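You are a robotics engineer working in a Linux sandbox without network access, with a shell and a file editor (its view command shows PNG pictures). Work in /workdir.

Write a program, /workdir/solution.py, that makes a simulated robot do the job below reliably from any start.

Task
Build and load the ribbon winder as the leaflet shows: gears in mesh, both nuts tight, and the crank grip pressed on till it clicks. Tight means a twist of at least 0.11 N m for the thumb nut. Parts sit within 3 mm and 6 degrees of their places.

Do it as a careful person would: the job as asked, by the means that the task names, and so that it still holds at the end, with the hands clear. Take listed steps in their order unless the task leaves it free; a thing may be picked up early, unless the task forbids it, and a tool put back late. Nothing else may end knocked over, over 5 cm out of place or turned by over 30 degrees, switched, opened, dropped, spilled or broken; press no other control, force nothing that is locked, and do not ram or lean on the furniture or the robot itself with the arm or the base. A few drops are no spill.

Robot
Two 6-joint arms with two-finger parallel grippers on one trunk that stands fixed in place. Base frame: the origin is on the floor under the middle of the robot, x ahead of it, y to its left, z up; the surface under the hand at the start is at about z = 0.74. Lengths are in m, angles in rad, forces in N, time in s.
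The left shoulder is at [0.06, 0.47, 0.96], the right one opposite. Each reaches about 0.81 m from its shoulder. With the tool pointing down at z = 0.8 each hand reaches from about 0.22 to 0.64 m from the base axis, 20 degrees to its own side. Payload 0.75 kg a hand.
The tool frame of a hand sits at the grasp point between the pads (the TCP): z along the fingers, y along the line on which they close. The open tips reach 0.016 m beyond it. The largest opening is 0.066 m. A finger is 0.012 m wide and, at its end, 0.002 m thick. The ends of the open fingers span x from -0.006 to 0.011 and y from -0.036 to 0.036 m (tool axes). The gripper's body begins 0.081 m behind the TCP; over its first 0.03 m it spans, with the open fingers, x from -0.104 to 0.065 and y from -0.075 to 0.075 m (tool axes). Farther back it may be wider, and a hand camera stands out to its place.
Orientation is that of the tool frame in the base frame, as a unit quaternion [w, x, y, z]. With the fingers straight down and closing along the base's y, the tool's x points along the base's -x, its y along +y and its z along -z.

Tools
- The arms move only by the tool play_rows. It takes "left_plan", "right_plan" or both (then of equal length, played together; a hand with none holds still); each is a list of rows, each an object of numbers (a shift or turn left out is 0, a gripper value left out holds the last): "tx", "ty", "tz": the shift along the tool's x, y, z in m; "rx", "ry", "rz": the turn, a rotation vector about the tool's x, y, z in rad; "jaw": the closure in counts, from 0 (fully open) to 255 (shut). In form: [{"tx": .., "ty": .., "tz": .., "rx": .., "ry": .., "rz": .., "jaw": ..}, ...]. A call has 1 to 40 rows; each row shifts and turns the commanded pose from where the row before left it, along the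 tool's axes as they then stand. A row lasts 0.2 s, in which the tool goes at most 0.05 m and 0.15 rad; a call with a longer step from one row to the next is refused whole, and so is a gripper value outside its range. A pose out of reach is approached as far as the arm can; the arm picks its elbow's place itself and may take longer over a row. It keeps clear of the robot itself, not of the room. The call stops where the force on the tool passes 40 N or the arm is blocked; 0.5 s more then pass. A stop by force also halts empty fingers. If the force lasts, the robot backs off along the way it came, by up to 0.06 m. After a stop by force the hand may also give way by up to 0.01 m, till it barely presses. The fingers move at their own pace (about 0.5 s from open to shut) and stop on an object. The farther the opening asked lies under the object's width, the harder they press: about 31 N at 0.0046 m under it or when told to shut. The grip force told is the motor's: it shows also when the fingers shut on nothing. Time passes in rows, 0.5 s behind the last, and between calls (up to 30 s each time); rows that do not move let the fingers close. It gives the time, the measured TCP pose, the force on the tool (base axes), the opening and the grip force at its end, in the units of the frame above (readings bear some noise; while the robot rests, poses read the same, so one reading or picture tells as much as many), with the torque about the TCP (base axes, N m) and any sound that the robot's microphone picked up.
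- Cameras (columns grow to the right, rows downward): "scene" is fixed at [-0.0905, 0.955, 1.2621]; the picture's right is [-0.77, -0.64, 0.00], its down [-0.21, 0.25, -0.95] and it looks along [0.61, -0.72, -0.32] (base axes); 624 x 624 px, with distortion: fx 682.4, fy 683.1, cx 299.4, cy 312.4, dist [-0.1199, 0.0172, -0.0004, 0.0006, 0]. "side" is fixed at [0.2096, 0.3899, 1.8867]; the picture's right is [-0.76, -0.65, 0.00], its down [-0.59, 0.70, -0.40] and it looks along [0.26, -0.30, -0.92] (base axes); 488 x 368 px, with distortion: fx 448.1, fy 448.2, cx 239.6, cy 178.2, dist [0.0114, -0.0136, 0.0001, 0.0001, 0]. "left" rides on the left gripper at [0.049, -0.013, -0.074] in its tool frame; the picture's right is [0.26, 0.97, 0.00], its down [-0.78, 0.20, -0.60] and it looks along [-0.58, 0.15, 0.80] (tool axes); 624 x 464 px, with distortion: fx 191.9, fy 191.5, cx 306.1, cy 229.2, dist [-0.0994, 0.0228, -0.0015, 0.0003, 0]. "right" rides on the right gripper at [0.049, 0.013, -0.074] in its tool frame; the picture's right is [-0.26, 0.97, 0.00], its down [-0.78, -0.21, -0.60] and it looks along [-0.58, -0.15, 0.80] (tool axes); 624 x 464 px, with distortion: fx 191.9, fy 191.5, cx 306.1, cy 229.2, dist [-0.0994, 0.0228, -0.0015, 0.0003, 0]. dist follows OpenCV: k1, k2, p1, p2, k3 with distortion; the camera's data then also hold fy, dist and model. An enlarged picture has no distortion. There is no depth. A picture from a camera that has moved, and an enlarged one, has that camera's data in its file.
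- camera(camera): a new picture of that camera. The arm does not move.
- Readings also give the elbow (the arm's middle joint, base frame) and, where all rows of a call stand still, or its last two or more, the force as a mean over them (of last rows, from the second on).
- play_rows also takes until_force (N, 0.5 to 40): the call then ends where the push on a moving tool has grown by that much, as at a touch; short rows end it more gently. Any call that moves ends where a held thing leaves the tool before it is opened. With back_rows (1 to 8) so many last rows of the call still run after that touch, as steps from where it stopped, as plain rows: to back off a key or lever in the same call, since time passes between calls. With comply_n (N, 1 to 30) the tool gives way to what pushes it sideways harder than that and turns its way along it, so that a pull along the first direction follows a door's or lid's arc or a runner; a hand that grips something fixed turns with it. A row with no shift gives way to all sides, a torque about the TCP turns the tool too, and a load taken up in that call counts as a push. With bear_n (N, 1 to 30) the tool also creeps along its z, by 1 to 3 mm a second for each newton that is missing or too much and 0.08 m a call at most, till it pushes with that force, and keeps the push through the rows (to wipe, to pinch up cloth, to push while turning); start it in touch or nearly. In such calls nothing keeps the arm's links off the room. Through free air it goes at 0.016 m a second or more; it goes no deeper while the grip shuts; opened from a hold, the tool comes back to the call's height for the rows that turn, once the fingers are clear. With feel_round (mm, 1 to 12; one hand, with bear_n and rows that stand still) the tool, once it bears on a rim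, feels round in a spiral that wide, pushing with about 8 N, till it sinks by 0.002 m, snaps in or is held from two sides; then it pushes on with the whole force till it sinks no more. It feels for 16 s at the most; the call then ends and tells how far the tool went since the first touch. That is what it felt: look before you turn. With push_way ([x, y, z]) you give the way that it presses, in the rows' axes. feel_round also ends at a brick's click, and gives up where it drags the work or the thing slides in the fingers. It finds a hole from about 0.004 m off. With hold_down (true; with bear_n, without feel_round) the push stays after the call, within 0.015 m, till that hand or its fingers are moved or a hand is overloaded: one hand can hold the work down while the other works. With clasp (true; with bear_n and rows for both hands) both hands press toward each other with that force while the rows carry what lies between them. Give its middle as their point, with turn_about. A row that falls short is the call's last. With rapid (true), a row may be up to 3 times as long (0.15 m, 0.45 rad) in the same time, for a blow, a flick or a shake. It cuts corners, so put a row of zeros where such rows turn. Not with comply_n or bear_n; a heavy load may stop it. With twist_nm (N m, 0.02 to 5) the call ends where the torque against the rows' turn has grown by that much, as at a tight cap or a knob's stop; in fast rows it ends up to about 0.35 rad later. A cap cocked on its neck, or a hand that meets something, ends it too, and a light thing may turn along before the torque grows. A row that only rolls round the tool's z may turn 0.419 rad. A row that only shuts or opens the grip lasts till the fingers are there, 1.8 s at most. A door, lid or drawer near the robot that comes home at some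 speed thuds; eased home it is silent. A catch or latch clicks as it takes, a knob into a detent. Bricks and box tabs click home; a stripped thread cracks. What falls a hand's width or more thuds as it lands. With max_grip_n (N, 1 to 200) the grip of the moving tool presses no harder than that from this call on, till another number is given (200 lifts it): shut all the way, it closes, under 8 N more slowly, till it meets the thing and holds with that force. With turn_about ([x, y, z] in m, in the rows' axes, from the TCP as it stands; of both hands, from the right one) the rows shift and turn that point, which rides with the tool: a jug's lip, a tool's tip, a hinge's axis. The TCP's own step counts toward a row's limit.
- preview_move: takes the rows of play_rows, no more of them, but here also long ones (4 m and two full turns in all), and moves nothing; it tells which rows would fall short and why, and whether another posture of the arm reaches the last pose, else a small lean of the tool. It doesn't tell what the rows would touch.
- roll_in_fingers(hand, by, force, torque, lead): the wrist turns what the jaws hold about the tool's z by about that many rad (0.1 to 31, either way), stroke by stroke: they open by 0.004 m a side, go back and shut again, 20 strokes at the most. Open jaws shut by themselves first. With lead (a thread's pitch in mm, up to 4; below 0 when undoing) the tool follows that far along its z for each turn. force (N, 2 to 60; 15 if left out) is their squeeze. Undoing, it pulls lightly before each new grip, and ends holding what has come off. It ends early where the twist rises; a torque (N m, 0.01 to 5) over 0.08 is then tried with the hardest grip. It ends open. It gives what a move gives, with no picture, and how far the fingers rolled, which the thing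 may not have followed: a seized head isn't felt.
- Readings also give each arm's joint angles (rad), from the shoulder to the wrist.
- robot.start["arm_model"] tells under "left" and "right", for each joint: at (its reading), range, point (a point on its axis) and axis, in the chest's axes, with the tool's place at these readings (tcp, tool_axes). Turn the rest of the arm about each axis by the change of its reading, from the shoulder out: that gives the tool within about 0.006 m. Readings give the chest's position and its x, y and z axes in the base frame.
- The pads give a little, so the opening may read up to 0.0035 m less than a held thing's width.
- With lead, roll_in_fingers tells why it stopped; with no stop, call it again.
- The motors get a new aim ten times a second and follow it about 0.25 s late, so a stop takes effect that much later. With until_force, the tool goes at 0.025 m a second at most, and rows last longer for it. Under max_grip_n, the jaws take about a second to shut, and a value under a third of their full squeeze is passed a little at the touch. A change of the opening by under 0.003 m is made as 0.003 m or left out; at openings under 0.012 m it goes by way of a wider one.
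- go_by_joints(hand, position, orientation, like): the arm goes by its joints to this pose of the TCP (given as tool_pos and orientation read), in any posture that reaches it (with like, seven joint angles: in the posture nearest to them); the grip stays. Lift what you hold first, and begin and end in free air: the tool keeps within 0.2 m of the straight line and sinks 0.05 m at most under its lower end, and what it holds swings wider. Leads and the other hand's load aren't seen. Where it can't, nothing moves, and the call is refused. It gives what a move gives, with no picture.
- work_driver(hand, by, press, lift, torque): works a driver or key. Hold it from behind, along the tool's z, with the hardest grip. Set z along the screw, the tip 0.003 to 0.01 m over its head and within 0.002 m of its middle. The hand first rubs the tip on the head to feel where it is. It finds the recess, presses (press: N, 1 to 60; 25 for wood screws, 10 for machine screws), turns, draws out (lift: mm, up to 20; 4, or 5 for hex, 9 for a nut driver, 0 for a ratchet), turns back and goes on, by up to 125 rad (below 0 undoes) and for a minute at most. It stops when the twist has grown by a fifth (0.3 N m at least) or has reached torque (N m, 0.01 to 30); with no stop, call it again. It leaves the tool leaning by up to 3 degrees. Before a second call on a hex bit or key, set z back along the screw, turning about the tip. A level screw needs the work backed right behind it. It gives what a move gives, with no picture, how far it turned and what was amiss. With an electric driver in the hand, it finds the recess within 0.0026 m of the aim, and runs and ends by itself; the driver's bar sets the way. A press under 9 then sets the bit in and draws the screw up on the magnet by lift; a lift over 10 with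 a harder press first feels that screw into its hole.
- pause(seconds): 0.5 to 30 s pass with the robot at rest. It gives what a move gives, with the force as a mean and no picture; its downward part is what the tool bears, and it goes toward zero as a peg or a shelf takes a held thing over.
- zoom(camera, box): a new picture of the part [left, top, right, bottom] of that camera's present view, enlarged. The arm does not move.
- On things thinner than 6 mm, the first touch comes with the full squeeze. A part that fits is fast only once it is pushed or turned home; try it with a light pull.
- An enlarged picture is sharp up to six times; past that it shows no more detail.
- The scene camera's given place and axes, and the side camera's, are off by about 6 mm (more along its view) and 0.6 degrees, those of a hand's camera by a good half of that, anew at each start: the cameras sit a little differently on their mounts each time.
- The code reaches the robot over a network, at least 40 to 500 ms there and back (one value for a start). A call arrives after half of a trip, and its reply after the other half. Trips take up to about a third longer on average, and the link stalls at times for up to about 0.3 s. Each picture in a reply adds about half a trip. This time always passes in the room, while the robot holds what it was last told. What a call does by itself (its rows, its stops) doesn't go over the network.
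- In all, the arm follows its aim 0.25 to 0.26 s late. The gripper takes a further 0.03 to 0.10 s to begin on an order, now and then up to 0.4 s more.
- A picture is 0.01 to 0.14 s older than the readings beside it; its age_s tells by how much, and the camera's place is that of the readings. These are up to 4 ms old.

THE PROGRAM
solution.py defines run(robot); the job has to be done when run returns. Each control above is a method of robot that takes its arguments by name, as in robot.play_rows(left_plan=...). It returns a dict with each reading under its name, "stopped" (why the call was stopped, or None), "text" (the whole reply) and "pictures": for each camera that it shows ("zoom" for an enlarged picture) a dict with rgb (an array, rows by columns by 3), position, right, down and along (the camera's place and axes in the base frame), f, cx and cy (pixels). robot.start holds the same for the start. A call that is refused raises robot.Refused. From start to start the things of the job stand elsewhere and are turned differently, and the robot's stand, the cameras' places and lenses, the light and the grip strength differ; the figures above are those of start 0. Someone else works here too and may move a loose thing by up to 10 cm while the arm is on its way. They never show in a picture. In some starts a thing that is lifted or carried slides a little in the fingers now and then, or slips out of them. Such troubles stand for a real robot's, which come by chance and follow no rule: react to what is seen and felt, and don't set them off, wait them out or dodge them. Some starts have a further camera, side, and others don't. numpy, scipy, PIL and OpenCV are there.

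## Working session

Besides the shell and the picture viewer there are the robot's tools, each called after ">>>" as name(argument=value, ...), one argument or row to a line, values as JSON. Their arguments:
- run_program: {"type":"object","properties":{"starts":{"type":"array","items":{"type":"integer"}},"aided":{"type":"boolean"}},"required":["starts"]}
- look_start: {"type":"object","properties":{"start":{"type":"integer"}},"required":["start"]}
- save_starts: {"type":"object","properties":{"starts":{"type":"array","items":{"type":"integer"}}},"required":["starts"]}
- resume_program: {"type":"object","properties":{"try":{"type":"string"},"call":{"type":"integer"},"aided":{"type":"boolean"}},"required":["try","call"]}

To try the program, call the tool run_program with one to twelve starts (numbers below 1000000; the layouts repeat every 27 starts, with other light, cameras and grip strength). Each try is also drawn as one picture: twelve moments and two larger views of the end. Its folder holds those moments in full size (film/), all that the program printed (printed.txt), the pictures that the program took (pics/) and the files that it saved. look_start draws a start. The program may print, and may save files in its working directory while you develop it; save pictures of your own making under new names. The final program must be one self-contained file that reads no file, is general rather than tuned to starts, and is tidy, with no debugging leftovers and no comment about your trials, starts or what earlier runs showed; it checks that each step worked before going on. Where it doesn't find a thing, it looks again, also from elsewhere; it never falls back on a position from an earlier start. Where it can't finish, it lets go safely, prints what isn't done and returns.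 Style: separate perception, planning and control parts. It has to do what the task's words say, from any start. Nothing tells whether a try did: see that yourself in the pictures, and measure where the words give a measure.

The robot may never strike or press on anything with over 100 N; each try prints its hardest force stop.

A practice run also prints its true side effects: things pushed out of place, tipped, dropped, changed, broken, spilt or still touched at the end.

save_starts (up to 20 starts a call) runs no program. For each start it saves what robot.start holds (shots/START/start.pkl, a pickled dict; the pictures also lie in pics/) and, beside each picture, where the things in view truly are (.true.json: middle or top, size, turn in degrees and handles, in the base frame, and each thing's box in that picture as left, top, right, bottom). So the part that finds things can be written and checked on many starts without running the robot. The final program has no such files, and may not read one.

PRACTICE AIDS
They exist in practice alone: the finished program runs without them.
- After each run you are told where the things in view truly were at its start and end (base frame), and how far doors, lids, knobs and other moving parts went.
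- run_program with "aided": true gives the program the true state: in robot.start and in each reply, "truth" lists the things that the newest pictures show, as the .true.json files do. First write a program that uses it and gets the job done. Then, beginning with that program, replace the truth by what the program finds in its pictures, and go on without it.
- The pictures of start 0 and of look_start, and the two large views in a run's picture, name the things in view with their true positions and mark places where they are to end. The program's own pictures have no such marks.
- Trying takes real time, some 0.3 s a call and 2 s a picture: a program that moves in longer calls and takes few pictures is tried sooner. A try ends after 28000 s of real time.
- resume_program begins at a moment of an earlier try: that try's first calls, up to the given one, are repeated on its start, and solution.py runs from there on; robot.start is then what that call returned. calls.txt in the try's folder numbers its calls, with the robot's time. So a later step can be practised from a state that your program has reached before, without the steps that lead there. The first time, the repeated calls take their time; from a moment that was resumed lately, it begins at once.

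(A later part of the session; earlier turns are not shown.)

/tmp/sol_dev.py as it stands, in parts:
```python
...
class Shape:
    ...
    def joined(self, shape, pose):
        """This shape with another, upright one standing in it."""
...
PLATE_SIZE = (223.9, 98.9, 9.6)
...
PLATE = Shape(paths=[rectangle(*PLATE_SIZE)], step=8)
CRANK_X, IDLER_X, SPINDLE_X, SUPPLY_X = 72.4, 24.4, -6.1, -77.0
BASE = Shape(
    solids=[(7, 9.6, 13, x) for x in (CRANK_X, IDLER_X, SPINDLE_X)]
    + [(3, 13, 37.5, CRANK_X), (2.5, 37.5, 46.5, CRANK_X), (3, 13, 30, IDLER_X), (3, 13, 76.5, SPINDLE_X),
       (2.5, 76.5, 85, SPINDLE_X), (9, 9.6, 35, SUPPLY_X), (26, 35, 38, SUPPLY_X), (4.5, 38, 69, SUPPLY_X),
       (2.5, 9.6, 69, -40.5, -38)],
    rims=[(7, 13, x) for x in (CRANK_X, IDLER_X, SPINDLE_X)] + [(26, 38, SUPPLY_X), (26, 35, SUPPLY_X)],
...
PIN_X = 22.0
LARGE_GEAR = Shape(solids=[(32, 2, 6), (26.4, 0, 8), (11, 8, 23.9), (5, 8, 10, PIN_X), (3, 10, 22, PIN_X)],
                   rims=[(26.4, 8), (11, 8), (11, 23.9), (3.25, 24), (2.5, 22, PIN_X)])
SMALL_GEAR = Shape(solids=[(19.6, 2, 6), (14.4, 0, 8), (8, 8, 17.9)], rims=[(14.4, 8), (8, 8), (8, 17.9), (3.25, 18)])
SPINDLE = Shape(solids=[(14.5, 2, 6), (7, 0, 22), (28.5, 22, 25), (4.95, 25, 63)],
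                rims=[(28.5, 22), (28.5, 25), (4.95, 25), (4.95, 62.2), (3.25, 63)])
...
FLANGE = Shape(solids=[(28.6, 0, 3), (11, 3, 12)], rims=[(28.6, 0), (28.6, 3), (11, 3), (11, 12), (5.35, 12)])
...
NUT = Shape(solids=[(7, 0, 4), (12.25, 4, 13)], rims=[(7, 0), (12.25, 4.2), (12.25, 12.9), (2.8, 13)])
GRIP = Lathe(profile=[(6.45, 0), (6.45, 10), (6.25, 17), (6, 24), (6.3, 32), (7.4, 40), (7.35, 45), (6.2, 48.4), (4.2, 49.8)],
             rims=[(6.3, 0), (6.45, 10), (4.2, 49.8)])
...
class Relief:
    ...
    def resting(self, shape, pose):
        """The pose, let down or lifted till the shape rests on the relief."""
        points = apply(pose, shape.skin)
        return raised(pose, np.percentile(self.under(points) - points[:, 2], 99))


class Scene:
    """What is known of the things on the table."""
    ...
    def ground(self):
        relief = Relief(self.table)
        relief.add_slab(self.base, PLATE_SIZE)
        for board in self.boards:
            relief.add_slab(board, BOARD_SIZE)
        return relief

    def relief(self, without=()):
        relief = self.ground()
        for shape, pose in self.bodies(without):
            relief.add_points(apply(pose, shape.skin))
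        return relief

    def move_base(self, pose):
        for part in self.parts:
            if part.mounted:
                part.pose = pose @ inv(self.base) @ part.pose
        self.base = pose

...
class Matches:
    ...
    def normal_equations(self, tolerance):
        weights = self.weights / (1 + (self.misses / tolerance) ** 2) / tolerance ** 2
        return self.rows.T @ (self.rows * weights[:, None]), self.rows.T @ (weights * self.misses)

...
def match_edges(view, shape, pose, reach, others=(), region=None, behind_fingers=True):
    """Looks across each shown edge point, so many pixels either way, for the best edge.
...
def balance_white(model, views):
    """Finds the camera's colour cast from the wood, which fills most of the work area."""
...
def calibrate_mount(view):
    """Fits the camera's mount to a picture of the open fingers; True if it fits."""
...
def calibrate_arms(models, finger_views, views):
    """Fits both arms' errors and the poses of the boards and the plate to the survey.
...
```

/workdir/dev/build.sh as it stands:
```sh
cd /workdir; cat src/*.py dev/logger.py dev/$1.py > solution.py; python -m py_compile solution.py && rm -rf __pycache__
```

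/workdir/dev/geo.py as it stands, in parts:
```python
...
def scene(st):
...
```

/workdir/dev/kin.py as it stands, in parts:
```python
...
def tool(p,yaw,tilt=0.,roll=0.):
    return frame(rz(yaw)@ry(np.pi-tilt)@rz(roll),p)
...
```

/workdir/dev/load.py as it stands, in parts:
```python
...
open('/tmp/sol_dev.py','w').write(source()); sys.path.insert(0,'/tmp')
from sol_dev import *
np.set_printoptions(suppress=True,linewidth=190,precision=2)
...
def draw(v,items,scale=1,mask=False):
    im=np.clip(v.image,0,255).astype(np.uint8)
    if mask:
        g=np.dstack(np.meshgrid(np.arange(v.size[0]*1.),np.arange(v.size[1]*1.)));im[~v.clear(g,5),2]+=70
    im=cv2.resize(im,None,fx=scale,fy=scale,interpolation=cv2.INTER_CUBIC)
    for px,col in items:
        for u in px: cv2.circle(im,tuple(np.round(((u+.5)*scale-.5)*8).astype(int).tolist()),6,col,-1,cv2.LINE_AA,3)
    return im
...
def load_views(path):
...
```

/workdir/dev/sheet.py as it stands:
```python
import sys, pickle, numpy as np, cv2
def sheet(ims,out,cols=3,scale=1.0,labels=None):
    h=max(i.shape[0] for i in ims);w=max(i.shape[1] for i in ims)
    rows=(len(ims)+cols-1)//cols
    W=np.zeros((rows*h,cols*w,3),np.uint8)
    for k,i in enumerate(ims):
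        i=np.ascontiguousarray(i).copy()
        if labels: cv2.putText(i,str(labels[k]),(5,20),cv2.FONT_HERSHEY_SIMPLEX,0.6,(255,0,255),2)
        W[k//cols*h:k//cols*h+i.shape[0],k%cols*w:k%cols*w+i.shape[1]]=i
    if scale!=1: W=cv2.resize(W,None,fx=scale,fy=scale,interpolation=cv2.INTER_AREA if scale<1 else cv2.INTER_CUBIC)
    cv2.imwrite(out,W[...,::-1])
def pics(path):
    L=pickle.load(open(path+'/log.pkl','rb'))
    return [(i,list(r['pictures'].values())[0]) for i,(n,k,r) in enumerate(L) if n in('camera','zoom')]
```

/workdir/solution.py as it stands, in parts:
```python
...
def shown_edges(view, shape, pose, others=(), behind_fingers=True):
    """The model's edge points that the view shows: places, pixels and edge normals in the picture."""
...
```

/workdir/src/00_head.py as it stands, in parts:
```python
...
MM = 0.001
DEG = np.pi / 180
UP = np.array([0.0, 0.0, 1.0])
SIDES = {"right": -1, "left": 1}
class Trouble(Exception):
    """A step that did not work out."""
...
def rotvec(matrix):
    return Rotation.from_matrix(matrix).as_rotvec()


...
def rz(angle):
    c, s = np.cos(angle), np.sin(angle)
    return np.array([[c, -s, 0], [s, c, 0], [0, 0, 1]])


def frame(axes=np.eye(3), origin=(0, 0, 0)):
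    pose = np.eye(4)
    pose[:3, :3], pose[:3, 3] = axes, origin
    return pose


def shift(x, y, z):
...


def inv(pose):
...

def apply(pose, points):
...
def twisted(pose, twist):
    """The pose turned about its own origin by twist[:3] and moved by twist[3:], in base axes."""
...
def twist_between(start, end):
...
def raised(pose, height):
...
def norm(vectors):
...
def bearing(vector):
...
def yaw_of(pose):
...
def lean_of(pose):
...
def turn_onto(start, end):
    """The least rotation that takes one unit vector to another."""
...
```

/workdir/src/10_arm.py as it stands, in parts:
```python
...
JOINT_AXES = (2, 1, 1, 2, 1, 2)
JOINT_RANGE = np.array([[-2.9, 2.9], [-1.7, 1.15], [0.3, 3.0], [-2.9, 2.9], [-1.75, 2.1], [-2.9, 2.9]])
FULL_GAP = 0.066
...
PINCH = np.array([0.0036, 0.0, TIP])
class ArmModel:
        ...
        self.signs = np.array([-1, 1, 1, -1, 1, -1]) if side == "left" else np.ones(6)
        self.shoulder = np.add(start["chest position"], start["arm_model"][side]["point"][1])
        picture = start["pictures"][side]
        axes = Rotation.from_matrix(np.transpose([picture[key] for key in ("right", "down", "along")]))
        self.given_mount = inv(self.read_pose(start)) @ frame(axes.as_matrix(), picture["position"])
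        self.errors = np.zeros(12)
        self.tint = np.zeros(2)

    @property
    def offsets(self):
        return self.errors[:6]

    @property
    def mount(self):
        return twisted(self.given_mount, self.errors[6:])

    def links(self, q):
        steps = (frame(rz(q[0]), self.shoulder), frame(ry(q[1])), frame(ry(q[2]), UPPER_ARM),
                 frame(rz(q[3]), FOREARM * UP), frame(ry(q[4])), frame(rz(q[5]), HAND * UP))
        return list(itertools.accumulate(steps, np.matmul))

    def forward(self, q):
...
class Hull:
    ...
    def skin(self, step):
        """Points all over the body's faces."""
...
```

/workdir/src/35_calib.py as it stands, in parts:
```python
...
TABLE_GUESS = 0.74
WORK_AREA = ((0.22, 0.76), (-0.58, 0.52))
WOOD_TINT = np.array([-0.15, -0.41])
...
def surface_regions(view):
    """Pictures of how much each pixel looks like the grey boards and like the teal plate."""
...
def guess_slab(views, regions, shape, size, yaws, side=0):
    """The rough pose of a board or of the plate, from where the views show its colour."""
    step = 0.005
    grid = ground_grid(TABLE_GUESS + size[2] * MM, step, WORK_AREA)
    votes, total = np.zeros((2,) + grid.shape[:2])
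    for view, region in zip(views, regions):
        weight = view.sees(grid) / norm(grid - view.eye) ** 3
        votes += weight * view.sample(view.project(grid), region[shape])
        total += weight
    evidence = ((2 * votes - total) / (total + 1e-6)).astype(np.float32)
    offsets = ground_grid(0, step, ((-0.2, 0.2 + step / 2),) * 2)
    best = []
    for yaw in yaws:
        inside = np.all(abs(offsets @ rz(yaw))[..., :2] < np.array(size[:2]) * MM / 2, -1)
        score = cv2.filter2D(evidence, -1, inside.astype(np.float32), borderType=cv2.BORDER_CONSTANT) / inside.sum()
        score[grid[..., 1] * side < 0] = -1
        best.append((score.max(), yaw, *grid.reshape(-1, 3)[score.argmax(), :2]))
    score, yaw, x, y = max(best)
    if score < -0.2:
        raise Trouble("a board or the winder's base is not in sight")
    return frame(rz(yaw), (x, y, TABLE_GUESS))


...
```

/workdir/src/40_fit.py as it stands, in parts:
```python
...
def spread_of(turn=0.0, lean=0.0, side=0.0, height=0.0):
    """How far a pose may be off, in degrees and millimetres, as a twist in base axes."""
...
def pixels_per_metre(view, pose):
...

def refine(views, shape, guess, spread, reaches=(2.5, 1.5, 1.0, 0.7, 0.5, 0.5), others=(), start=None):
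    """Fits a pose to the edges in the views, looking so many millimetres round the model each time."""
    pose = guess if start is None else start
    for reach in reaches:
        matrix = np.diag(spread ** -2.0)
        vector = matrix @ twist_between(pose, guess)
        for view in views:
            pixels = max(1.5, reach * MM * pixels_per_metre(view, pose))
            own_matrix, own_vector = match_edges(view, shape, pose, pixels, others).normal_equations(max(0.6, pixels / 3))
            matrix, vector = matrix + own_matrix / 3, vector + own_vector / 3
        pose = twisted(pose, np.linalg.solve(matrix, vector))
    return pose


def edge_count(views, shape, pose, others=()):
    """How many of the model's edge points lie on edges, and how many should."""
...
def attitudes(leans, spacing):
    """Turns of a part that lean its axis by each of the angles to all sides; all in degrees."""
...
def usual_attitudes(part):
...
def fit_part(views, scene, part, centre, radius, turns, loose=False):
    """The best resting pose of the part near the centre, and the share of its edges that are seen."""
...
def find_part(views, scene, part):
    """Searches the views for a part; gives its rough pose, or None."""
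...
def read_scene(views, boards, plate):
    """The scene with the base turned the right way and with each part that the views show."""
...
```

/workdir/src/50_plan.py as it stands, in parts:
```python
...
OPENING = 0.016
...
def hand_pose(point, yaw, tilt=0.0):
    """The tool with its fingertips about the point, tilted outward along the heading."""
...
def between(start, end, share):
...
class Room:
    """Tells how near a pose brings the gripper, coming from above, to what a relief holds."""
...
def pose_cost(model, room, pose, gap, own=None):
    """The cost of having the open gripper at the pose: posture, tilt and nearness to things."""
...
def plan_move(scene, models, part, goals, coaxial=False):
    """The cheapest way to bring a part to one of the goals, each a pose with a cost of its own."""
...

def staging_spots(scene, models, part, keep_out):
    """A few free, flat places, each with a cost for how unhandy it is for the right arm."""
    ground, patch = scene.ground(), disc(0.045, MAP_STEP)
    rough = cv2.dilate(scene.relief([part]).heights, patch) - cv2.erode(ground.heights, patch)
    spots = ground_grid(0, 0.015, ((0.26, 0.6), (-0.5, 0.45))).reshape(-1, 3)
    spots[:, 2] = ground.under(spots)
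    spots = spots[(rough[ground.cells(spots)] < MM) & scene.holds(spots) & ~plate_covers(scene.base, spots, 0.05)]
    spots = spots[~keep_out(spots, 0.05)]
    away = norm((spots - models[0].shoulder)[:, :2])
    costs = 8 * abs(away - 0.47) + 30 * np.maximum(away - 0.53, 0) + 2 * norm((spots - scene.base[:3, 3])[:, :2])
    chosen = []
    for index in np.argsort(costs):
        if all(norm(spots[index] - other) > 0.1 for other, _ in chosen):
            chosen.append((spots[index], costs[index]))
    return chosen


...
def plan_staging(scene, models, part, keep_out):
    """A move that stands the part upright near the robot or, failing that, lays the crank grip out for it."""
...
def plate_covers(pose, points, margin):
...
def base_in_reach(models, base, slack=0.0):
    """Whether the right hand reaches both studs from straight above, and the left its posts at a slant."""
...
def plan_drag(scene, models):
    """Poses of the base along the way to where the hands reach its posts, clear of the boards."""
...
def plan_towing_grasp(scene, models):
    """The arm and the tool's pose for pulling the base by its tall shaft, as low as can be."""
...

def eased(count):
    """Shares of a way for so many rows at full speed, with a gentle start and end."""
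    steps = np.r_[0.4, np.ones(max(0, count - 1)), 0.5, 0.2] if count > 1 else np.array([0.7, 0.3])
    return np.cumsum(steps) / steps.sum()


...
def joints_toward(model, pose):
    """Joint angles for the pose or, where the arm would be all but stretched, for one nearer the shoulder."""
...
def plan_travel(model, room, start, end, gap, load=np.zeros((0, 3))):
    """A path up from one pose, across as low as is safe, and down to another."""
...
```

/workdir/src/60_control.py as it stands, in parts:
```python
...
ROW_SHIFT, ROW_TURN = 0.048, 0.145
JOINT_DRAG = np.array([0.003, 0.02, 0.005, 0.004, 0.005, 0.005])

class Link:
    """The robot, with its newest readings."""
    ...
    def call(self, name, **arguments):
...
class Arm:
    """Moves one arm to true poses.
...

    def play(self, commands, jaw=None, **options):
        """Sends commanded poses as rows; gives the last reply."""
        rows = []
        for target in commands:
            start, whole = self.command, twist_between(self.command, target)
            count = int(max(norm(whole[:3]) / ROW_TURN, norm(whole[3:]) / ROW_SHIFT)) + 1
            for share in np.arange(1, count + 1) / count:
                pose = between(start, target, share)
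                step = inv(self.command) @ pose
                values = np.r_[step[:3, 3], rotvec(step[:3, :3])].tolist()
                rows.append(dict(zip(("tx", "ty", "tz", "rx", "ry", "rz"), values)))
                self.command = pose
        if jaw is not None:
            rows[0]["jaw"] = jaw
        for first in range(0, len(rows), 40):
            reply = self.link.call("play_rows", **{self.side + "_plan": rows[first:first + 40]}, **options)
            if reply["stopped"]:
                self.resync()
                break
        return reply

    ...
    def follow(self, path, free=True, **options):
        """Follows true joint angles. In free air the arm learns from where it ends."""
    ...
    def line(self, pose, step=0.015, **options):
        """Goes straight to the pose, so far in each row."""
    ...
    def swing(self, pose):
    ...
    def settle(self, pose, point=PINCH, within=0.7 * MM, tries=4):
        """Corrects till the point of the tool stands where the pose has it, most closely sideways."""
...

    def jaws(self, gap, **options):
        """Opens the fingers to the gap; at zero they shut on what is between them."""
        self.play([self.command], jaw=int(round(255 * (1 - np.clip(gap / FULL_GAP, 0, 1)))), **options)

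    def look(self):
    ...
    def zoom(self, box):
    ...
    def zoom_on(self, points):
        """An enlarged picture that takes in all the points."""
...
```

```bash
cd /workdir; cat >> src/40_fit.py <<'E'

def examine(views, scene, part):
    """The part's exact pose from close pictures of its supposed place; None if it isn't there."""
    pose, share = fit_part(views, scene, part, part.centre, 0.007, usual_attitudes(part))
    if share < 0.6:
        turns = attitudes((0, 25, 50, 70, 90, 110, 180), 20 if part.shape is GRIP else 35)
        pose, share = max((pose, share), fit_part(views, scene, part, part.centre, 0.01, turns, loose=True),
                          key=lambda fit: fit[1])
    note("examine", part.name, round(share, 2), pose)
    return pose if share > 0.45 else None


def fit_held(view, scene, part, guess):
    """The pose of a held part in the tool's frame, and the share of its edges that are seen."""
    fits = []
    for reaches in ((1.5, 1, 0.7, 0.5, 0.4, 0.4), (6, 5, 4, 3, 2, 1.5, 1, 0.7, 0.5, 0.4)):
        spread = spread_of(5, reaches[0] * 1.5, reaches[0], reaches[0] * 0.7)
        pose = refine([view], part.shape, view.tool @ guess, spread, reaches)
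        found, shown = edge_count([view], part.shape, pose)
        fits.append((inv(view.tool) @ pose, found / (shown + 10)))
    return fits[1] if fits[1][1] > fits[0][1] + 0.05 else fits[0]


def fit_base(views, scene, doubt, without=()):
    """The base's pose, which may be off by so many millimetres, and the share of its edges that are seen."""
    shape, others = BASE, []
    for part in scene.parts:
        if part.mounted and part.shape in (LARGE_GEAR, SMALL_GEAR, SPINDLE, FLANGE):
            shape = shape.joined(part.shape, inv(scene.base) @ part.pose)
        elif part.pose is not None and part not in without and norm(part.centre - scene.base[:3, 3]) < 0.3:
            others.append((part.shape, part.pose))
    reaches = np.geomspace(max(doubt, 1.5), 0.4, 8 if doubt < 5 else 14)
    pose = refine(views, shape, scene.base, spread_of(doubt / 2, 0.3, doubt, 1.5), reaches, others)
    found, shown = edge_count(views, shape, pose, others)
    return pose, found / (shown + 10)
E
cat > src/70_job.py <<'E'

# ======================================================================================
# The job
# ======================================================================================

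SURVEY = [((0.42, 0.33, 0.98), 0, 25), ((0.52, 0.38, 0.95), 0, 25), ((0.50, 0.38, 0.96), 85, 10),
          ((0.50, 0.17, 0.96), -60, 5), ((0.45, 0.10, 0.95), 10, 25), ((0.36, 0.12, 0.96), 55, 10)]
FINGER_BOX = (180, 140, 440, 333)


def nowhere(points, margin):
    return np.zeros(len(points), bool)


class Job:
    """Takes the leaflet's steps in order, and checks each."""

    def __init__(self, robot):
        self.link = Link(robot)
        self.arms = {side: Arm(self.link, side) for side in SIDES}
        self.models = [arm.model for arm in self.arms.values()]
        self.scene = None

    # ---- getting about ----

    def travel(self, arm, pose, part=None, held=None):
        load = np.zeros((0, 3)) if part is None else apply(held, part.shape.skin[::3])
        arm.follow(plan_travel(arm.model, Room(self.scene.relief([part])), arm.pose, pose, arm.gap, load))

    def park(self, arm):
        rest = hand_pose((0.3, SIDES[arm.side] * 0.45, 1.0), 0)
        if norm(rest[:3, 3] - arm.pose[:3, 3]) > 0.03:
            self.travel(arm, rest) if self.scene else arm.swing(rest)

    def use(self, side):
        """The arm of that side, once the other is out of its way."""
        self.park(next(arm for arm in self.arms.values() if arm.side != side))
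        return self.arms[side]

    # ---- looking ----

    def tour(self, arm):
        """Pictures of the arm's half of the table."""
        views, sign = [], SIDES[arm.side]
        for (x, y, z), yaw, tilt in SURVEY:
            arm.swing(hand_pose((x, sign * y, z), -sign * yaw * DEG, tilt * DEG))
            views.append(arm.look())
        return views

    def survey(self):
        finger_views, views = [], []
        for side, sign in SIDES.items():
            arm = self.use(side)
            arm.swing(hand_pose((0.27, sign * 0.2, 0.9), 0, -0.2))
            finger_views.append(arm.zoom(FINGER_BOX))
            if not calibrate_mount(finger_views[-1]):
                raise Trouble(f"the {side} camera does not see its fingers")
            own = self.tour(arm)
            balance_white(arm.model, own)
            views += own
        *boards, plate = calibrate_arms(self.models, finger_views, views)
        self.scene = read_scene(views, boards, plate)

    def search(self, part):
        """Looks for a part that is not where it was, first round there and then all over the table."""
        views = []
        near = sorted(SIDES, key=lambda side: norm(self.arms[side].pose[:3, 3] - self.scene.base[:3, 3]))
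        part.pose = None
        for side in near:
            arm = self.use(side)
            arm.line(raised(arm.pose, max(0, self.scene.table + 0.16 - apply(arm.pose, PINCH)[2])))
            views += [arm.look()] + self.tour(arm)
            part.pose = find_part(views, self.scene, part)
            if part.pose is not None:
                return
        raise Trouble(f"the {part.name} is nowhere to be seen")

    def inspect(self, part, side, pose):
        """Looks closely at a part from the pose; False if it had to be searched for."""
        arm = self.use(side)
        arm.jaws(FULL_GAP)
        self.travel(arm, pose)
        found = examine([arm.zoom_on(part.centre + (part.radius + 0.012) * BALL)], self.scene, part)
        if found is None:
            self.search(part)
            return False
        part.pose = found
        return True

    def measure_base(self, doubt):
        """Measures the base from above."""
        side, pose = plan_look(self.scene, self.models, self.scene.base[:3, 3] + 0.09 * UP)
        arm = self.use(side)
        self.travel(arm, pose)
        pose, share = fit_base([arm.look()], self.scene, doubt)
        note("base", round(share, 2), pose)
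        if share < 0.4:
            raise Trouble("the base is not where it was")
        self.scene.move_base(pose)

    # ---- handling ----

    def take(self, part, planner):
        """Picks the part up by the planner's move; gives the move, the arm and the part's pose in the tool."""
        seen_from = None
        for _ in range(5):
            if part.pose is None:
                self.search(part)
            move = planner()
            if move and seen_from is not None and norm(twist_between(seen_from, raised(move.take, 0.03))[3:]) < 0.03:
                break
            if move is None and seen_from is not None:
                raise Trouble(f"the {part.name} lies where no hand can take it")
            side, pose = (move.side, raised(move.take, 0.03)) if move else plan_look(self.scene, self.models, part.centre)
            seen_from = pose if self.inspect(part, side, pose) else None
        else:
            raise Trouble(f"the {part.name} could not be made out")
        arm = self.use(move.side)
        arm.jaws(move.width + OPENING)
        self.travel(arm, raised(move.take, 0.012))
        arm.line(move.take, 0.006)
        arm.settle(move.take, within=MM)
        note("take", part.name, twist_between(arm.pose, move.take))
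        arm.jaws(0)
        held = inv(arm.pose) @ part.pose
        held[1, 3] -= apply(held, part.pinch[1] * MM * UP)[1] * (move.width < 0.045 or part.shape is not GRIP)
        note("gap", arm.gap)
        if not -0.004 < arm.gap - move.width < 0.003:
            self.let_go(arm, move.width + OPENING)
            raise Trouble(f"the {part.name} was missed")
        arm.line(raised(arm.pose, 0.02), 0.008)
        return move, arm, held

    def let_go(self, arm, gap):
        arm.jaws(gap)
        arm.line(raised(arm.pose, 0.03), 0.008)

    def sight(self, arm, part, held, around=()):
        """Looks at the held part and at some points; gives the picture and the part's pose in the tool."""
        view = arm.zoom_on(np.vstack([apply(arm.pose @ held, part.shape.skin[::7] * 1.1), *around]))
        held, share = fit_held(view, self.scene, part, held)
        note("held", part.name, round(share, 2), view.tool @ held)
        if share < 0.25:
            raise Trouble(f"the {part.name} is not seen in the fingers")
        part.pose = view.tool @ held
        return view, held

    def stage(self, part, keep_out=nowhere):
        """Sets a part down where it is handier."""
        move, arm, held = self.take(part, lambda: plan_staging(self.scene, self.models, part, keep_out))
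        self.travel(arm, raised(move.put, 0.015), part, held)
        _, held = self.sight(arm, part, held)
        put = aligned(move.put, held, move.goal)
        arm.line(raised(put, 0.004), 0.006)
        arm.settle(raised(put, 0.004), within=MM)
        note("lower", arm.lower(raised(put, -0.001), 0.004))
        part.pose = self.scene.ground().resting(part.shape, arm.pose @ held)
        self.let_go(arm, move.width + OPENING)

    def bring_base(self):
        """Pulls the base to where the hands reach its posts, after clearing its way."""
        for _ in range(3):
            if base_in_reach(self.models, self.scene.base, 0.02):
                return
            way = plan_drag(self.scene, self.models)

            def swept(points, margin):
                return np.any([plate_covers(pose, points, margin) for pose in way], 0)

            for part in self.scene.parts:
                if part.pose is not None and not part.mounted and swept(part.centre, part.radius + 0.015):
                    self.stage(part, swept)
            self.tow(way)
        raise Trouble("the base could not be brought within reach")

    def tow(self, way):
        side, grasp = plan_towing_grasp(self.scene, self.models)
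        arm = self.use(side)
        arm.jaws(0.024)
        self.travel(arm, raised(grasp, 0.03))
        before = self.scene.base
        pose, share = fit_base([arm.look()], self.scene, 4)
        note("base", round(share, 2), pose)
        self.scene.move_base(pose)
        grasp = shift(*(pose - before)[:3, 3]) @ grasp
        arm.line(grasp, 0.008)
        arm.settle(grasp, within=MM)
        arm.jaws(0)
        note("gap", arm.gap)
        start = arm.pose
        arm.haul([towing_pose(arm.model, start, pose, step) for step in way])
        self.scene.move_base(shift(*((apply(arm.pose, PINCH) - apply(start, PINCH)) * (1, 1, 0))) @ pose)
        arm.jaws(0.024)
        arm.line(raised(arm.pose, 0.07), 0.01)
        self.measure_base(15)

    def seat_of(self, part):
        x, _, seat = np.array(part.post) * MM
        if part.shape is GRIP:
            gear = inv(self.scene.base) @ self.scene.parts[0].pose
            x, y, _ = (x, 0, 0) + rz(yaw_of(gear)) @ (PIN_X * MM, 0, 0)
            return self.scene.base @ shift(x, y, seat)
        return self.scene.base @ shift(x, 0, seat)

    def offer(self, part):
        """Brings the part just over its post; gives the arm, the width held and the tool's pose at the seat."""
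        def planner():
            return plan_move(self.scene, self.models, part, [(self.seat_of(part), 0)], part.shape in (NUT, GRIP))

        for _ in range(3):
            if part.pose is None or planner():
                break
            self.stage(part)
        move, arm, held = self.take(part, planner)
        rise = (part.post[1] - part.post[2]) * MM
        self.travel(arm, raised(move.put, rise + 0.008), part, held)
        top = raised(self.seat_of(part), rise)[:3, 3]
        view, held = self.sight(arm, part, held, [top + 0.03 * BALL, top - 0.03 * UP + 0.04 * BALL])
        pose, share = fit_base([view], self.scene, 2.5)
        note("base", round(share, 2), pose, twist_between(self.scene.base, pose))
        self.scene.move_base(pose)
        seated = aligned(move.put, held, self.seat_of(part))
        arm.line(raised(seated, rise + 0.003), 0.004)
        arm.settle(raised(seated, rise + 0.003), held[:3, 3], 0.5 * MM)
        note("offer", apply(inv(self.seat_of(part)) @ arm.pose, held[:3, 3]) - rise * UP)
        return arm, move.width, held, seated, rise

    def mount(self, part):
        arm, width, held, seated, rise = self.offer(part)
        for height in sorted({rise - 0.006, max(0.009, rise - 0.025), 0.009, -0.001}, reverse=True):
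            if height < rise - 0.005:
                left = arm.lower(raised(seated, height), 0.008)
                note("lower", round(height / MM), apply(inv(self.seat_of(part)) @ arm.pose, held[:3, 3]), arm.force)
        part.pose, part.mounted = self.seat_of(part) @ frame(rz(yaw_of(inv(self.scene.base) @ arm.pose @ held))), True
        self.let_go(arm, width + OPENING)
        arm.zoom_on(part.centre + (part.radius + 0.02) * BALL)
E
python - <<'E'
s=open('src/50_plan.py').read()
s=s.replace('''def staging_spots''','''def aligned(tool, held, goal):
    """The tool's pose, changed as little as can be, that puts the held part's origin and axis at the goal's."""
    axes = tool[:3, :3] @ held[:3, :3]
    return frame(turn_onto(axes[:, 2], goal[:3, 2]) @ axes, goal[:3, 3]) @ inv(held)


def plan_look(scene, models, point):
    """An arm and a pose of its tool from which its camera sees the point well."""
    room = Room(scene.relief())
    options = [(model, hand_pose(point + height * UP, bearing(point - model.shoulder), tilt * DEG) @ shift(0, 0, -back))
               for model in models for height in (0.03, 0.06) for tilt in (0, 15, 30, 45) for back in (0.01, 0.05)]
    costs = [pose_cost(model, room, pose, FULL_GAP) + 20 * norm(pose[:3, 3] - point) for model, pose in options]
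    if min(costs) == np.inf:
        raise Trouble("a thing lies out of reach")
    model, pose = options[np.argmin(costs)]
    return model.side, pose


def staging_spots''')
s=s.replace('''def eased(''','''def towing_pose(model, grasp, start, base):
    """The tool's pose, from its grasp of the base at the start, when the base has come to a new pose."""
    shaft = (SPINDLE_X * MM, 0, 0)
    turn = bearing(apply(base, shaft) - model.shoulder) - bearing(apply(start, shaft) - model.shoulder)
    return shift(*apply(base, shaft)[:2], 0) @ frame(rz(turn)) @ shift(*-apply(start, shaft)[:2], 0) @ grasp


def eased(''')
open('src/50_plan.py','w').write(s)
s=open('src/00_head.py').read()
s=s.replace('SIDES =','BALL = np.vstack([np.eye(3), -np.eye(3), np.array(list(itertools.product((-1, 1), repeat=3))) / np.sqrt(3)])\nSIDES =')
open('src/00_head.py','w').write(s)
s=open('src/60_control.py').read()
s=s.replace('''    def play(self''','''    @property
    def force(self):
        return np.array(self.link.reply[self.side + "_wrist_force"])

    def play(self''')
s=s.replace('''    def jaws(self''','''    def lower(self, pose, give):
        """Goes down to the pose, aiming up to so much deeper where it lags; gives how far above it it ends."""
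        extra = 0
        while True:
            self.line(raised(pose, -extra), 0.004, free=False)
            left = (apply(self.pose, PINCH) - apply(pose, PINCH))[2]
            if left < 0.8 * MM or extra >= give:
                return left
            extra = min(give, extra + max(left, 2 * MM))

    def haul(self, way):
        """Pulls what the fingers hold through the poses, aiming further ahead the more the tool lags."""
        lead = np.zeros(6)
        for index, pose in enumerate(way):
            for _ in range(12):
                miss = twist_between(self.pose, pose)
                if norm(miss[3:5]) < (0.006 if index == len(way) - 1 else 0.015):
                    break
                aim = between(self.pose, pose, min(1, 0.02 / norm(miss[3:])))
                aim[2, 3] = pose[2, 3]
                command = twisted(self.model.forward(joints_toward(self.model, aim) - self.model.offsets + self.lag[:, 0]), lead)
                reply = self.play([between(self.command, command, share) for share in (0.25, 0.5, 0.75, 1)])
                lead = np.clip(lead + 0.6 * twist_between(self.pose, aim), -LEAD_LIMIT, LEAD_LIMIT)
                note("haul", twist_between(self.pose, aim), lead, self.force, self.gap, reply["stopped"])
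                if reply["stopped"] or self.gap < 2 * MM:
                    return
        self.line(self.pose, free=False)

    def jaws(self''')
s=s.replace("JOINT_DRAG =","LEAD_LIMIT = np.array([0.2, 0.2, 0.2, 0.07, 0.07, 0.04])\nJOINT_DRAG =",1)
open('src/60_control.py','w').write(s)
E
cat > dev/logger.py <<'E'

import pickle
LOG=[]
class Logger:
    def __init__(s,robot):
        s._r=robot;s.start=robot.start;s.Refused=robot.Refused;LOG.append(('start',{},robot.start));s.n=0
    def __getattr__(s,n):
        def f(**k):
            r=getattr(s._r,n)(**k);LOG.append((n,k,r));s.n+=1;return r
        return f
def _f(a):
    if isinstance(a,np.ndarray) and a.shape==(4,4): return '<%.1f %.1f %.1f y%.0f l%.1f>'%(*(a[:3,3]/MM),yaw_of(a)/DEG,lean_of(a)/DEG)
    if isinstance(a,np.ndarray) and a.shape==(6,): return '(%.1f %.1f %.1f|%.1f %.1f %.1f)'%(*(a[:3]/DEG),*(a[3:]/MM))
    if isinstance(a,np.ndarray) and a.shape==(3,): return '[%.1f %.1f %.1f]'%tuple(a/MM if abs(a).max()<.2 else a)
    if isinstance(a,float): return '%.4g'%a
    return str(a)
NOTES=[]
def note(*a):
    LOG.append(('note',a,None));NOTES.append('%d %s'%(sum(l[0] not in('note','start') for l in LOG),' '.join(map(_f,a))))
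def dump():
    pickle.dump(LOG,open('log.pkl','wb'));open('notes.txt','w').write('\n'.join(NOTES)+'\n')
def save_state(job,name):
    n=sum(l[0] not in('note','start') for l in LOG);sc=job.scene;note('state',name)
    pickle.dump(dict(arms={h:(a.model.errors,a.model.tint,a.model.given_mount,a.model.shoulder,a.lens,a.command,a.lag,a.doubt) for h,a in job.arms.items()},boards=sc.boards,base=sc.base,parts=[(p.pose,p.mounted) for p in sc.parts],start=job.start0),open('state_%s.pkl'%name,'wb'))
def load_state(robot,path):
    S=pickle.load(open(path,'rb'));now=robot.start;robot.start=S['start'];job=Job(robot);job.link.reply=now if 'time_s' in now else job.link.call('pause',seconds=.5);job.start0=S['start'];LOG[0]=('start',{},S['start']);LOG.append(('pause',{},job.link.reply))
    for h,a in job.arms.items(): a.model.errors,a.model.tint,a.model.given_mount,a.model.shoulder,a.lens,a.command,a.lag,a.doubt=S['arms'][h]
    job.scene=Scene(S['boards'],S['base'])
    for p,(T,m) in zip(job.scene.parts,S['parts']): p.pose,p.mounted=T,m
    note('cal',{h:(a.model.errors,a.model.tint) for h,a in job.arms.items()},S['boards']+[S['base']]);NOTES.pop()
    return job
def begin(robot):
    job=Job(robot);job.start0=robot.start;job.survey()
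    note('cal',{h:(a.model.errors,a.model.tint) for h,a in job.arms.items()},job.scene.boards+[job.scene.base]);NOTES.pop();save_state(job,'survey');return job
E
cat > dev/e8.py <<'E'
def run(robot):
    robot=Logger(robot)
    try:
        job=begin(robot);a=job.arms['left']
        for q2 in(1.12,1.14,1.16,1.18,1.2,1.21):
            T=inv(a.command)@a.model.forward([-.3,q2,.9,0,.5,0]);r=robot.preview_move(left_plan=[dict(zip(('tx','ty','tz','rx','ry','rz'),np.r_[T[:3,3],rotvec(T[:3,:3])].tolist()))]);note('preview',q2,r['text'][:150])
        job.bring_base();save_state(job,'base')
        for p in job.scene.parts[:5]: job.mount(p);save_state(job,p.name.split()[0])
        job.use('right');job.use('left')
    finally: dump()
E
sed -i 's/\[-1.7, 1.15\]/[-1.7, 1.22]/' src/10_arm.py; sed -i "s#^from sol_dev import \*#import sol_dev; sol_dev.note=lambda *a:None\nfrom sol_dev import *#" dev/load.py; sh dev/build.sh e8
```

```text
(no output)
```

>>> run_program(
  starts=[1],
  aided=true,
)

```text
start 1: the program crashed; ended at 125 s after 67 calls; force stops 0; side effects: none; picture: runs/010_start1/film.png
truly, at the start (base frame, m): winder base middle [0.545, 0.011, 0.783], turned -114.0 degrees; large gear middle [0.615, -0.205, 0.766], turned -90.0 degrees; small gear middle [0.62, -0.31, 0.763], turned -90.0 degrees; geared spindle middle [0.62, 0.248, 0.785], turned -88.0 degrees; empty core middle [0.532, 0.243, 0.766], turned -96.0 degrees; top flange middle [0.616, 0.353, 0.76], turned -88.0 degrees; supply roll middle [0.537, 0.33, 0.766], turned -104.0 degrees; thumb nut middle [0.44, -0.257, 0.76], turned -3.0 degrees; thumb nut middle [0.532, -0.26, 0.76], turned -123.0 degrees; crank grip middle [0.385, -0.268, 0.747], turned -176.0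 degrees; gear board middle [0.555, -0.25, 0.747], turned -90.0 degrees; spool board middle [0.553, 0.296, 0.747], turned -88.0 degrees
truly, at the end (base frame, m): winder base middle [0.389, -0.022, 0.783], turned -104.0 degrees; large gear middle [0.615, -0.205, 0.766], turned -90.0 degrees; small gear middle [0.62, -0.31, 0.763], turned -90.0 degrees; geared spindle middle [0.62, 0.248, 0.785], turned -88.0 degrees; empty core middle [0.532, 0.243, 0.766], turned -96.0 degrees; top flange middle [0.616, 0.353, 0.76], turned -88.0 degrees; supply roll middle [0.537, 0.33, 0.766], turned -104.0 degrees; thumb nut middle [0.44, -0.257, 0.76], turned -3.0 degrees; thumb nut middle [0.532, -0.26, 0.76], turned -123.0 degrees; crank grip middle [0.385, -0.268, 0.747], turned -176.0 degrees; gear board middle [0.555, -0.25, 0.747], turned -90.0 degrees; spool board middle [0.553, 0.296, 0.747], turned -88.0 degrees; winder leaflet middle [0.818, 0.059, 0.873], turned -94.0 degrees
Traceback (most recent call last):
  File "solution.py", line 1683, in run
    job.bring_base();save_state(job,'base')
    ~~~~~~~~~~~~~~^^
  File "solution.py", line 1579, in bring_base
    self.tow(way)
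    ~~~~~~~~^^^^^
  File "solution.py", line 1601, in tow
    self.measure_base(15)
    ~~~~~~~~~~~~~~~~~^^^^
  File "solution.py", line 1504, in measure_base
    raise Trouble("the base is not where it was")
<run_path>.Trouble: the base is not where it was
```

```bash
cd /workdir; wc -l solution.py src/*.py | tail -12; cat runs/010_start1/notes.txt; cat > dev/t.py <<'E'
from load import *
M,V,poses,L=load_views('runs/010_start1')
B=[a[2] for n,a,r in L if n=='note' and a[0]=='base']
sheet([draw(v,[(shown_edges(v,BASE,T)[1],(0,255,0))]) for v,T in zip(V[-2:],B)],'/tmp/a.png',2)
E
python dev/t.py
```

```text
  1686 solution.py
   113 src/00_head.py
   133 src/10_arm.py
   175 src/20_shapes.py
    80 src/25_scene.py
   154 src/30_view.py
   135 src/35_calib.py
   172 src/40_fit.py
   272 src/50_plan.py
   172 src/60_control.py
   236 src/70_job.py
  3328 total
30 state survey
31 preview 1.12 every row is in reach
32 preview 1.14 every row is in reach
33 preview 1.16 every row is in reach
34 preview 1.18 every row is in reach
35 preview 1.2 every row is in reach
36 preview 1.21 every row is in reach
40 base 0.8 <542.2 6.7 741.4 y-114 l0.2>
46 gap 0.0059
47 haul (-0.5 0.7 1.0|-11.0 4.4 0.4) (-0.3 0.4 0.6|-6.6 2.7 0.2) [17.8 13.9 -2.2] 0.0059 None
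48 haul (-0.1 0.3 0.4|-9.2 6.2 0.2) (-0.4 0.6 0.9|-12.1 6.4 0.4) [18.4 9.9 -1.0] 0.0059 None
49 haul (0.0 0.2 1.4|-8.5 8.5 0.4) (-0.3 0.7 1.7|-17.2 11.5 0.6) [18.2 8.2 -0.1] 0.0059 None
50 haul (0.2 0.0 0.2|-2.0 1.7 0.6) (-0.2 0.7 1.8|-18.3 12.5 1.0) [12.6 3.5 1.4] 0.0059 None
51 haul (0.3 0.2 0.5|-6.0 3.7 0.5) (-0.1 0.8 2.1|-21.9 14.7 1.3) [17.1 4.8 -0.5] 0.0059 None
52 haul (0.3 0.0 0.3|-5.8 3.9 0.7) (0.1 0.9 2.3|-25.4 17.1 1.7) [14.6 2.2 -0.6] 0.0055 None
53 haul (-0.1 -0.2 -0.3|-0.0 -1.2 1.1) (0.1 0.7 2.1|-25.4 16.4 2.4) [16.9 4.9 -0.2] 0.0059 None
54 haul (0.1 0.1 0.2|0.6 -1.6 1.3) (0.2 0.8 2.2|-25.1 15.4 3.1) [14.6 4.9 -2.8] 0.0059 None
55 haul (0.3 -0.2 -0.2|2.1 -2.0 1.0) (0.4 0.7 2.1|-23.8 14.2 3.7) [14.4 2.5 0.3] 0.0059 None
56 haul (0.2 0.1 -0.2|2.8 -2.6 1.2) (0.5 0.7 1.9|-22.1 12.6 4.4) [14.2 7.7 -3.3] 0.0059 None
57 haul (-0.0 -0.4 -1.8|15.3 -10.9 1.2) (0.4 0.5 0.8|-13.0 6.0 5.1) [10.9 12.9 -4.7] 0.0059 None
58 haul (0.0 -0.2 -1.7|16.1 -10.1 1.3) (0.5 0.4 -0.2|-3.3 -0.0 5.9) [6.7 14.0 -6.4] 0.0055 None
59 haul (0.1 -0.1 -1.7|15.7 -8.2 1.1) (0.5 0.3 -1.2|6.1 -4.9 6.6) [1.4 14.2 -3.7] 0.0055 None
60 haul (0.1 -0.6 -0.9|12.3 -4.2 1.2) (0.6 -0.0 -1.7|13.5 -7.5 7.3) [-4.1 5.9 -6.3] 0.0059 None
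61 haul (-0.0 -0.4 -0.5|4.7 -4.8 1.1) (0.6 -0.3 -2.1|16.3 -10.3 7.9) [-3.5 11.8 -1.7] 0.0059 None
62 haul (0.0 -0.1 0.2|-2.0 1.2 0.9) (0.6 -0.4 -2.0|15.2 -9.6 8.5) [0.3 11.6 -3.9] 0.0059 None
67 base 0.39 <384.0 -27.7 743.3 y-106 l0.2>
```

View /tmp/a.png

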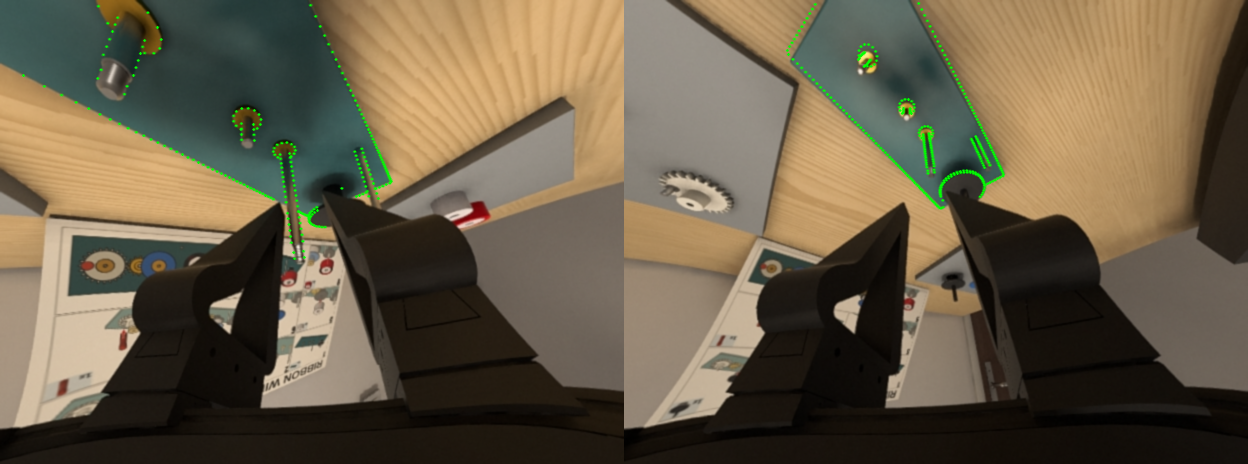

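```bash
cd /workdir; python - <<'E'
s=open('src/40_fit.py').read()
s=s.replace("others=(), start=None):","others=(), regions=None):").replace("    pose = guess if start is None else start\n","    pose = guess\n")
s=s.replace('''        for view in views:
            pixels = max(1.5, reach * MM * pixels_per_metre(view, pose))
            own_matrix, own_vector = match_edges(view, shape, pose, pixels, others).normal_equations(max(0.6, pixels / 3))
''','''        for view, region in zip(views, regions or itertools.repeat(None)):
            pixels = max(1.5, reach * MM * pixels_per_metre(view, pose))
            matches = match_edges(view, shape, pose, pixels, others, region)
            own_matrix, own_vector = matches.normal_equations(max(0.6, pixels / 3))
''')
a=s.index("def fit_base")
s=s[:a]+'''def fit_base(views, scene, guess):
    """The base's pose near a guess, and the share of its edges that are seen."""
    shape, others = BASE, []
    for part in scene.parts:
        if part.mounted and part.shape in (LARGE_GEAR, SMALL_GEAR, SPINDLE, FLANGE):
            shape = shape.joined(part.shape, inv(scene.base) @ part.pose)
        elif part.pose is not None and norm(part.centre - guess[:3, 3]) < 0.3:
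            others.append((part.shape, guess @ inv(scene.base) @ part.pose if part.mounted else part.pose))
    pose = refine(views, shape, guess, spread_of(1.5, 0.3, 2.5, 1.5), np.geomspace(2.5, 0.4, 8), others)
    found, shown = edge_count(views, shape, pose, others)
    return pose, found / (shown + 10)


def find_base(views, scene):
    """Like fit_base, for a base that may have been moved or turned a good way."""
    regions = [surface_regions(view) for view in views]
    level = frame(rz(yaw_of(scene.base)), (*scene.base[:2, 3], scene.table))
    guesses = [level @ frame(rz(turn * DEG)) for turn in (0, -20, 20)]
    anywhere = guess_slab(views, regions, PLATE, PLATE_SIZE, np.arange(0, 180, 6) * DEG)
    anywhere[2, 3] = scene.table
    fits = []
    for guess in guesses + [anywhere, anywhere @ frame(rz(np.pi))]:
        guess = refine(views, PLATE, guess, spread_of(20, 0, 30, 0), np.geomspace(25, 1.5, 9),
                       regions=[region[PLATE] for region in regions])
        fits.append(fit_base(views, scene, guess))
    return max(fits, key=lambda fit: fit[1])
'''
open('src/40_fit.py','w').write(s)
s=open('src/35_calib.py').read()
s=s.replace('''    score, yaw, x, y = max(best)
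    if score < -0.2:
        raise Trouble("a board or the winder's base is not in sight")
''','''    _, yaw, x, y = max(best)
''').replace("((0.22, 0.76), (-0.58, 0.52))","((0.2, 0.76), (-0.58, 0.52))")
open('src/35_calib.py','w').write(s)
s=open('src/70_job.py').read()
a=s.index("    def measure_base");b=s.index("    # ---- handling")
s=s[:a]+'''    def measure_base(self):
        """Measures the base from above, and looks further round if it isn't there."""
        side, pose = plan_look(self.scene, self.models, self.scene.base[:3, 3] + 0.09 * UP)
        arm = self.use(side)
        self.travel(arm, pose)
        views = [arm.look()]
        pose, share = find_base(views, self.scene)
        if share < 0.5:
            pose, share = find_base(views + self.tour(arm), self.scene)
        note("base", round(share, 2), pose)
        if share < 0.4:
            raise Trouble("the base is nowhere to be seen")
        self.scene.move_base(pose)

'''+s[b:]
s=s.replace("self.measure_base(15)","self.measure_base()").replace("fit_base([arm.look()], self.scene, 4)","fit_base([arm.look()], self.scene, before)").replace("fit_base([view], self.scene, 2.5)","fit_base([view], self.scene, self.scene.base)")
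s=s.replace('''        self.scene.move_base(shift(*((apply(arm.pose, PINCH) - apply(start, PINCH)) * (1, 1, 0))) @ pose)
''','''        towed = arm.pose @ inv(start) @ pose
        self.scene.move_base(frame(rz(yaw_of(towed)), (*towed[:2, 3], pose[2, 3])))
''')
open('src/70_job.py','w').write(s)
s=open('src/60_control.py').read()
a=s.index("    def haul");b=s.index("    def jaws")
s=s[:a]+'''    def haul(self, way):
        """Pulls what the fingers hold along the poses, aiming further ahead the more the tool lags."""
        poses = [between(a, b, share) for a, b in itertools.pairwise([self.pose, *way]) for share in np.linspace(0, 1, 20)]
        places, lead = np.array([pose[:2, 3] for pose in poses]), np.zeros(6)
        lengths = np.r_[0, np.cumsum(norm(np.diff(places, axis=0)))]
        for _ in range(40):
            done = lengths[norm(places - self.pose[:2, 3]).argmin()]
            if done > lengths[-1] - 0.005:
                break
            aim = poses[np.searchsorted(lengths, min(done + 0.02, lengths[-1]))]
            command = twisted(self.model.forward(joints_toward(self.model, aim) - self.model.offsets + self.lag[:, 0]), lead)
            reply = self.play([between(self.command, command, share) for share in (0.25, 0.5, 0.75, 1)])
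            lead = np.clip(lead + 0.5 * twist_between(self.pose, aim), -LEAD_LIMIT, LEAD_LIMIT)
            note("haul", twist_between(self.pose, aim), lead, self.force, self.gap, reply["stopped"])
            if reply["stopped"] or self.gap < 2 * MM:
                break
        self.line(self.pose, free=False)

'''+s[b:]
open('src/60_control.py','w').write(s)
E
cat > dev/t.py <<'E'
from load import *
M,V,poses,L=load_views('runs/010_start1')
B=[a[2] for n,a,r in L if n=='note' and a[0]=='base']
sc=Scene(poses[:2],B[1]@shift(.01,.01,0)@frame(rz(-.15)));t=time.time();T,s=find_base(V[-1:],sc);print(T[:3,3]/MM,yaw_of(T)/DEG,s,time.time()-t)
E
python dev/t.py
cat > dev/e8.py <<'E'
def run(robot):
    robot=Logger(robot)
    try:
        job=begin(robot)
        job.bring_base();save_state(job,'base')
        for p in job.scene.parts[:5]: job.mount(p);save_state(job,p.name.split()[0])
        job.use('right');job.use('left')
    except Exception:
        import traceback;print(traceback.format_exc()[-700:])
    finally: dump()
E
sh dev/build.sh e8
```

```text
[386.12 -25.67 742.22] -104.50230804382734 0.7807499117943697 0.3545491695404053
```

>>> run_program(
  starts=[1],
  aided=true,
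)

```text
start 1: the program ran to its end; ended at 145 s after 70 calls; force stops 0; side effects: winder gear is still touched; picture: runs/011_start1/film.png
truly, at the start (base frame, m): winder base middle [0.545, 0.011, 0.783], turned -114.0 degrees; large gear middle [0.615, -0.205, 0.766], turned -90.0 degrees; small gear middle [0.62, -0.31, 0.763], turned -90.0 degrees; geared spindle middle [0.62, 0.248, 0.785], turned -88.0 degrees; empty core middle [0.532, 0.243, 0.766], turned -96.0 degrees; top flange middle [0.616, 0.353, 0.76], turned -88.0 degrees; supply roll middle [0.537, 0.33, 0.766], turned -104.0 degrees; thumb nut middle [0.44, -0.257, 0.76], turned -3.0 degrees; thumb nut middle [0.532, -0.26, 0.76], turned -123.0 degrees; crank grip middle [0.385, -0.268, 0.747], turned -176.0 degrees; gear board middle [0.555, -0.25, 0.747], turned -90.0 degrees; spool board middle [0.553, 0.296, 0.747], turned -88.0 degrees
truly, at the end (base frame, m): winder base middle [0.374, -0.016, 0.783], turned -123.0 degrees; large gear middle [0.336, -0.078, 0.798], turned -31.0 degrees; small gear middle [0.62, -0.31, 0.763], turned -90.0 degrees; geared spindle middle [0.62, 0.248, 0.785], turned -88.0 degrees; empty core middle [0.532, 0.243, 0.766], turned -96.0 degrees; top flange middle [0.616, 0.353, 0.76], turned -88.0 degrees; supply roll middle [0.537, 0.33, 0.766], turned -104.0 degrees; thumb nut middle [0.44, -0.257, 0.76], turned -3.0 degrees; thumb nut middle [0.532, -0.26, 0.76], turned -123.0 degrees; crank grip middle [0.385, -0.268, 0.747], turned -176.0 degrees; gear board middle [0.555, -0.25, 0.747], turned -90.0 degrees; spool board middle [0.553, 0.296, 0.747], turned -88.0 degrees
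ine 1699, in run
    for p in job.scene.parts[:5]: job.mount(p);save_state(job,p.name.split()[0])
                                  ~~~~~~~~~^^^
  File "solution.py", line 1652, in mount
    arm, width, held, seated, rise = self.offer(part)
                                     ~~~~~~~~~~^^^^^^
  File "solution.py", line 1641, in offer
    view, held = self.sight(arm, part, held, [top + 0.03 * BALL, top - 0.03 * UP + 0.04 * BALL])
                 ~~~~~~~~~~^^^^^^^^^^^^^^^^^^^^^^^^^^^^^^^^^^^^^^^^^^^^^^^^^^^^^^^^^^^^^^^^^^^^^
  File "solution.py", line 1566, in sight
    raise Trouble(f"the {part.name} is not seen in the fingers")
<run_path>.Trouble: the large gear is not seen in the fingers
```

```bash
cd /workdir; grep -v haul runs/011_start1/notes.txt; grep -c haul runs/011_start1/notes.txt
```

```text
30 state survey
34 base 0.79 <541.3 7.6 739.8 y-114 l0.2>
39 gap 0.0059
58 base 0.78 <371.3 -18.1 740.9 y-124 l0.3>
58 state base
61 examine large gear 0.55 <609.4 -209.3 755.4 y-44 l0.1>
66 take large gear (-0.0 0.2 -0.2|-0.0 -0.9 -0.1)
67 gap 0.0207
70 held large gear 0.13 <332.5 -79.7 793.9 y20 l2.3>
14
```

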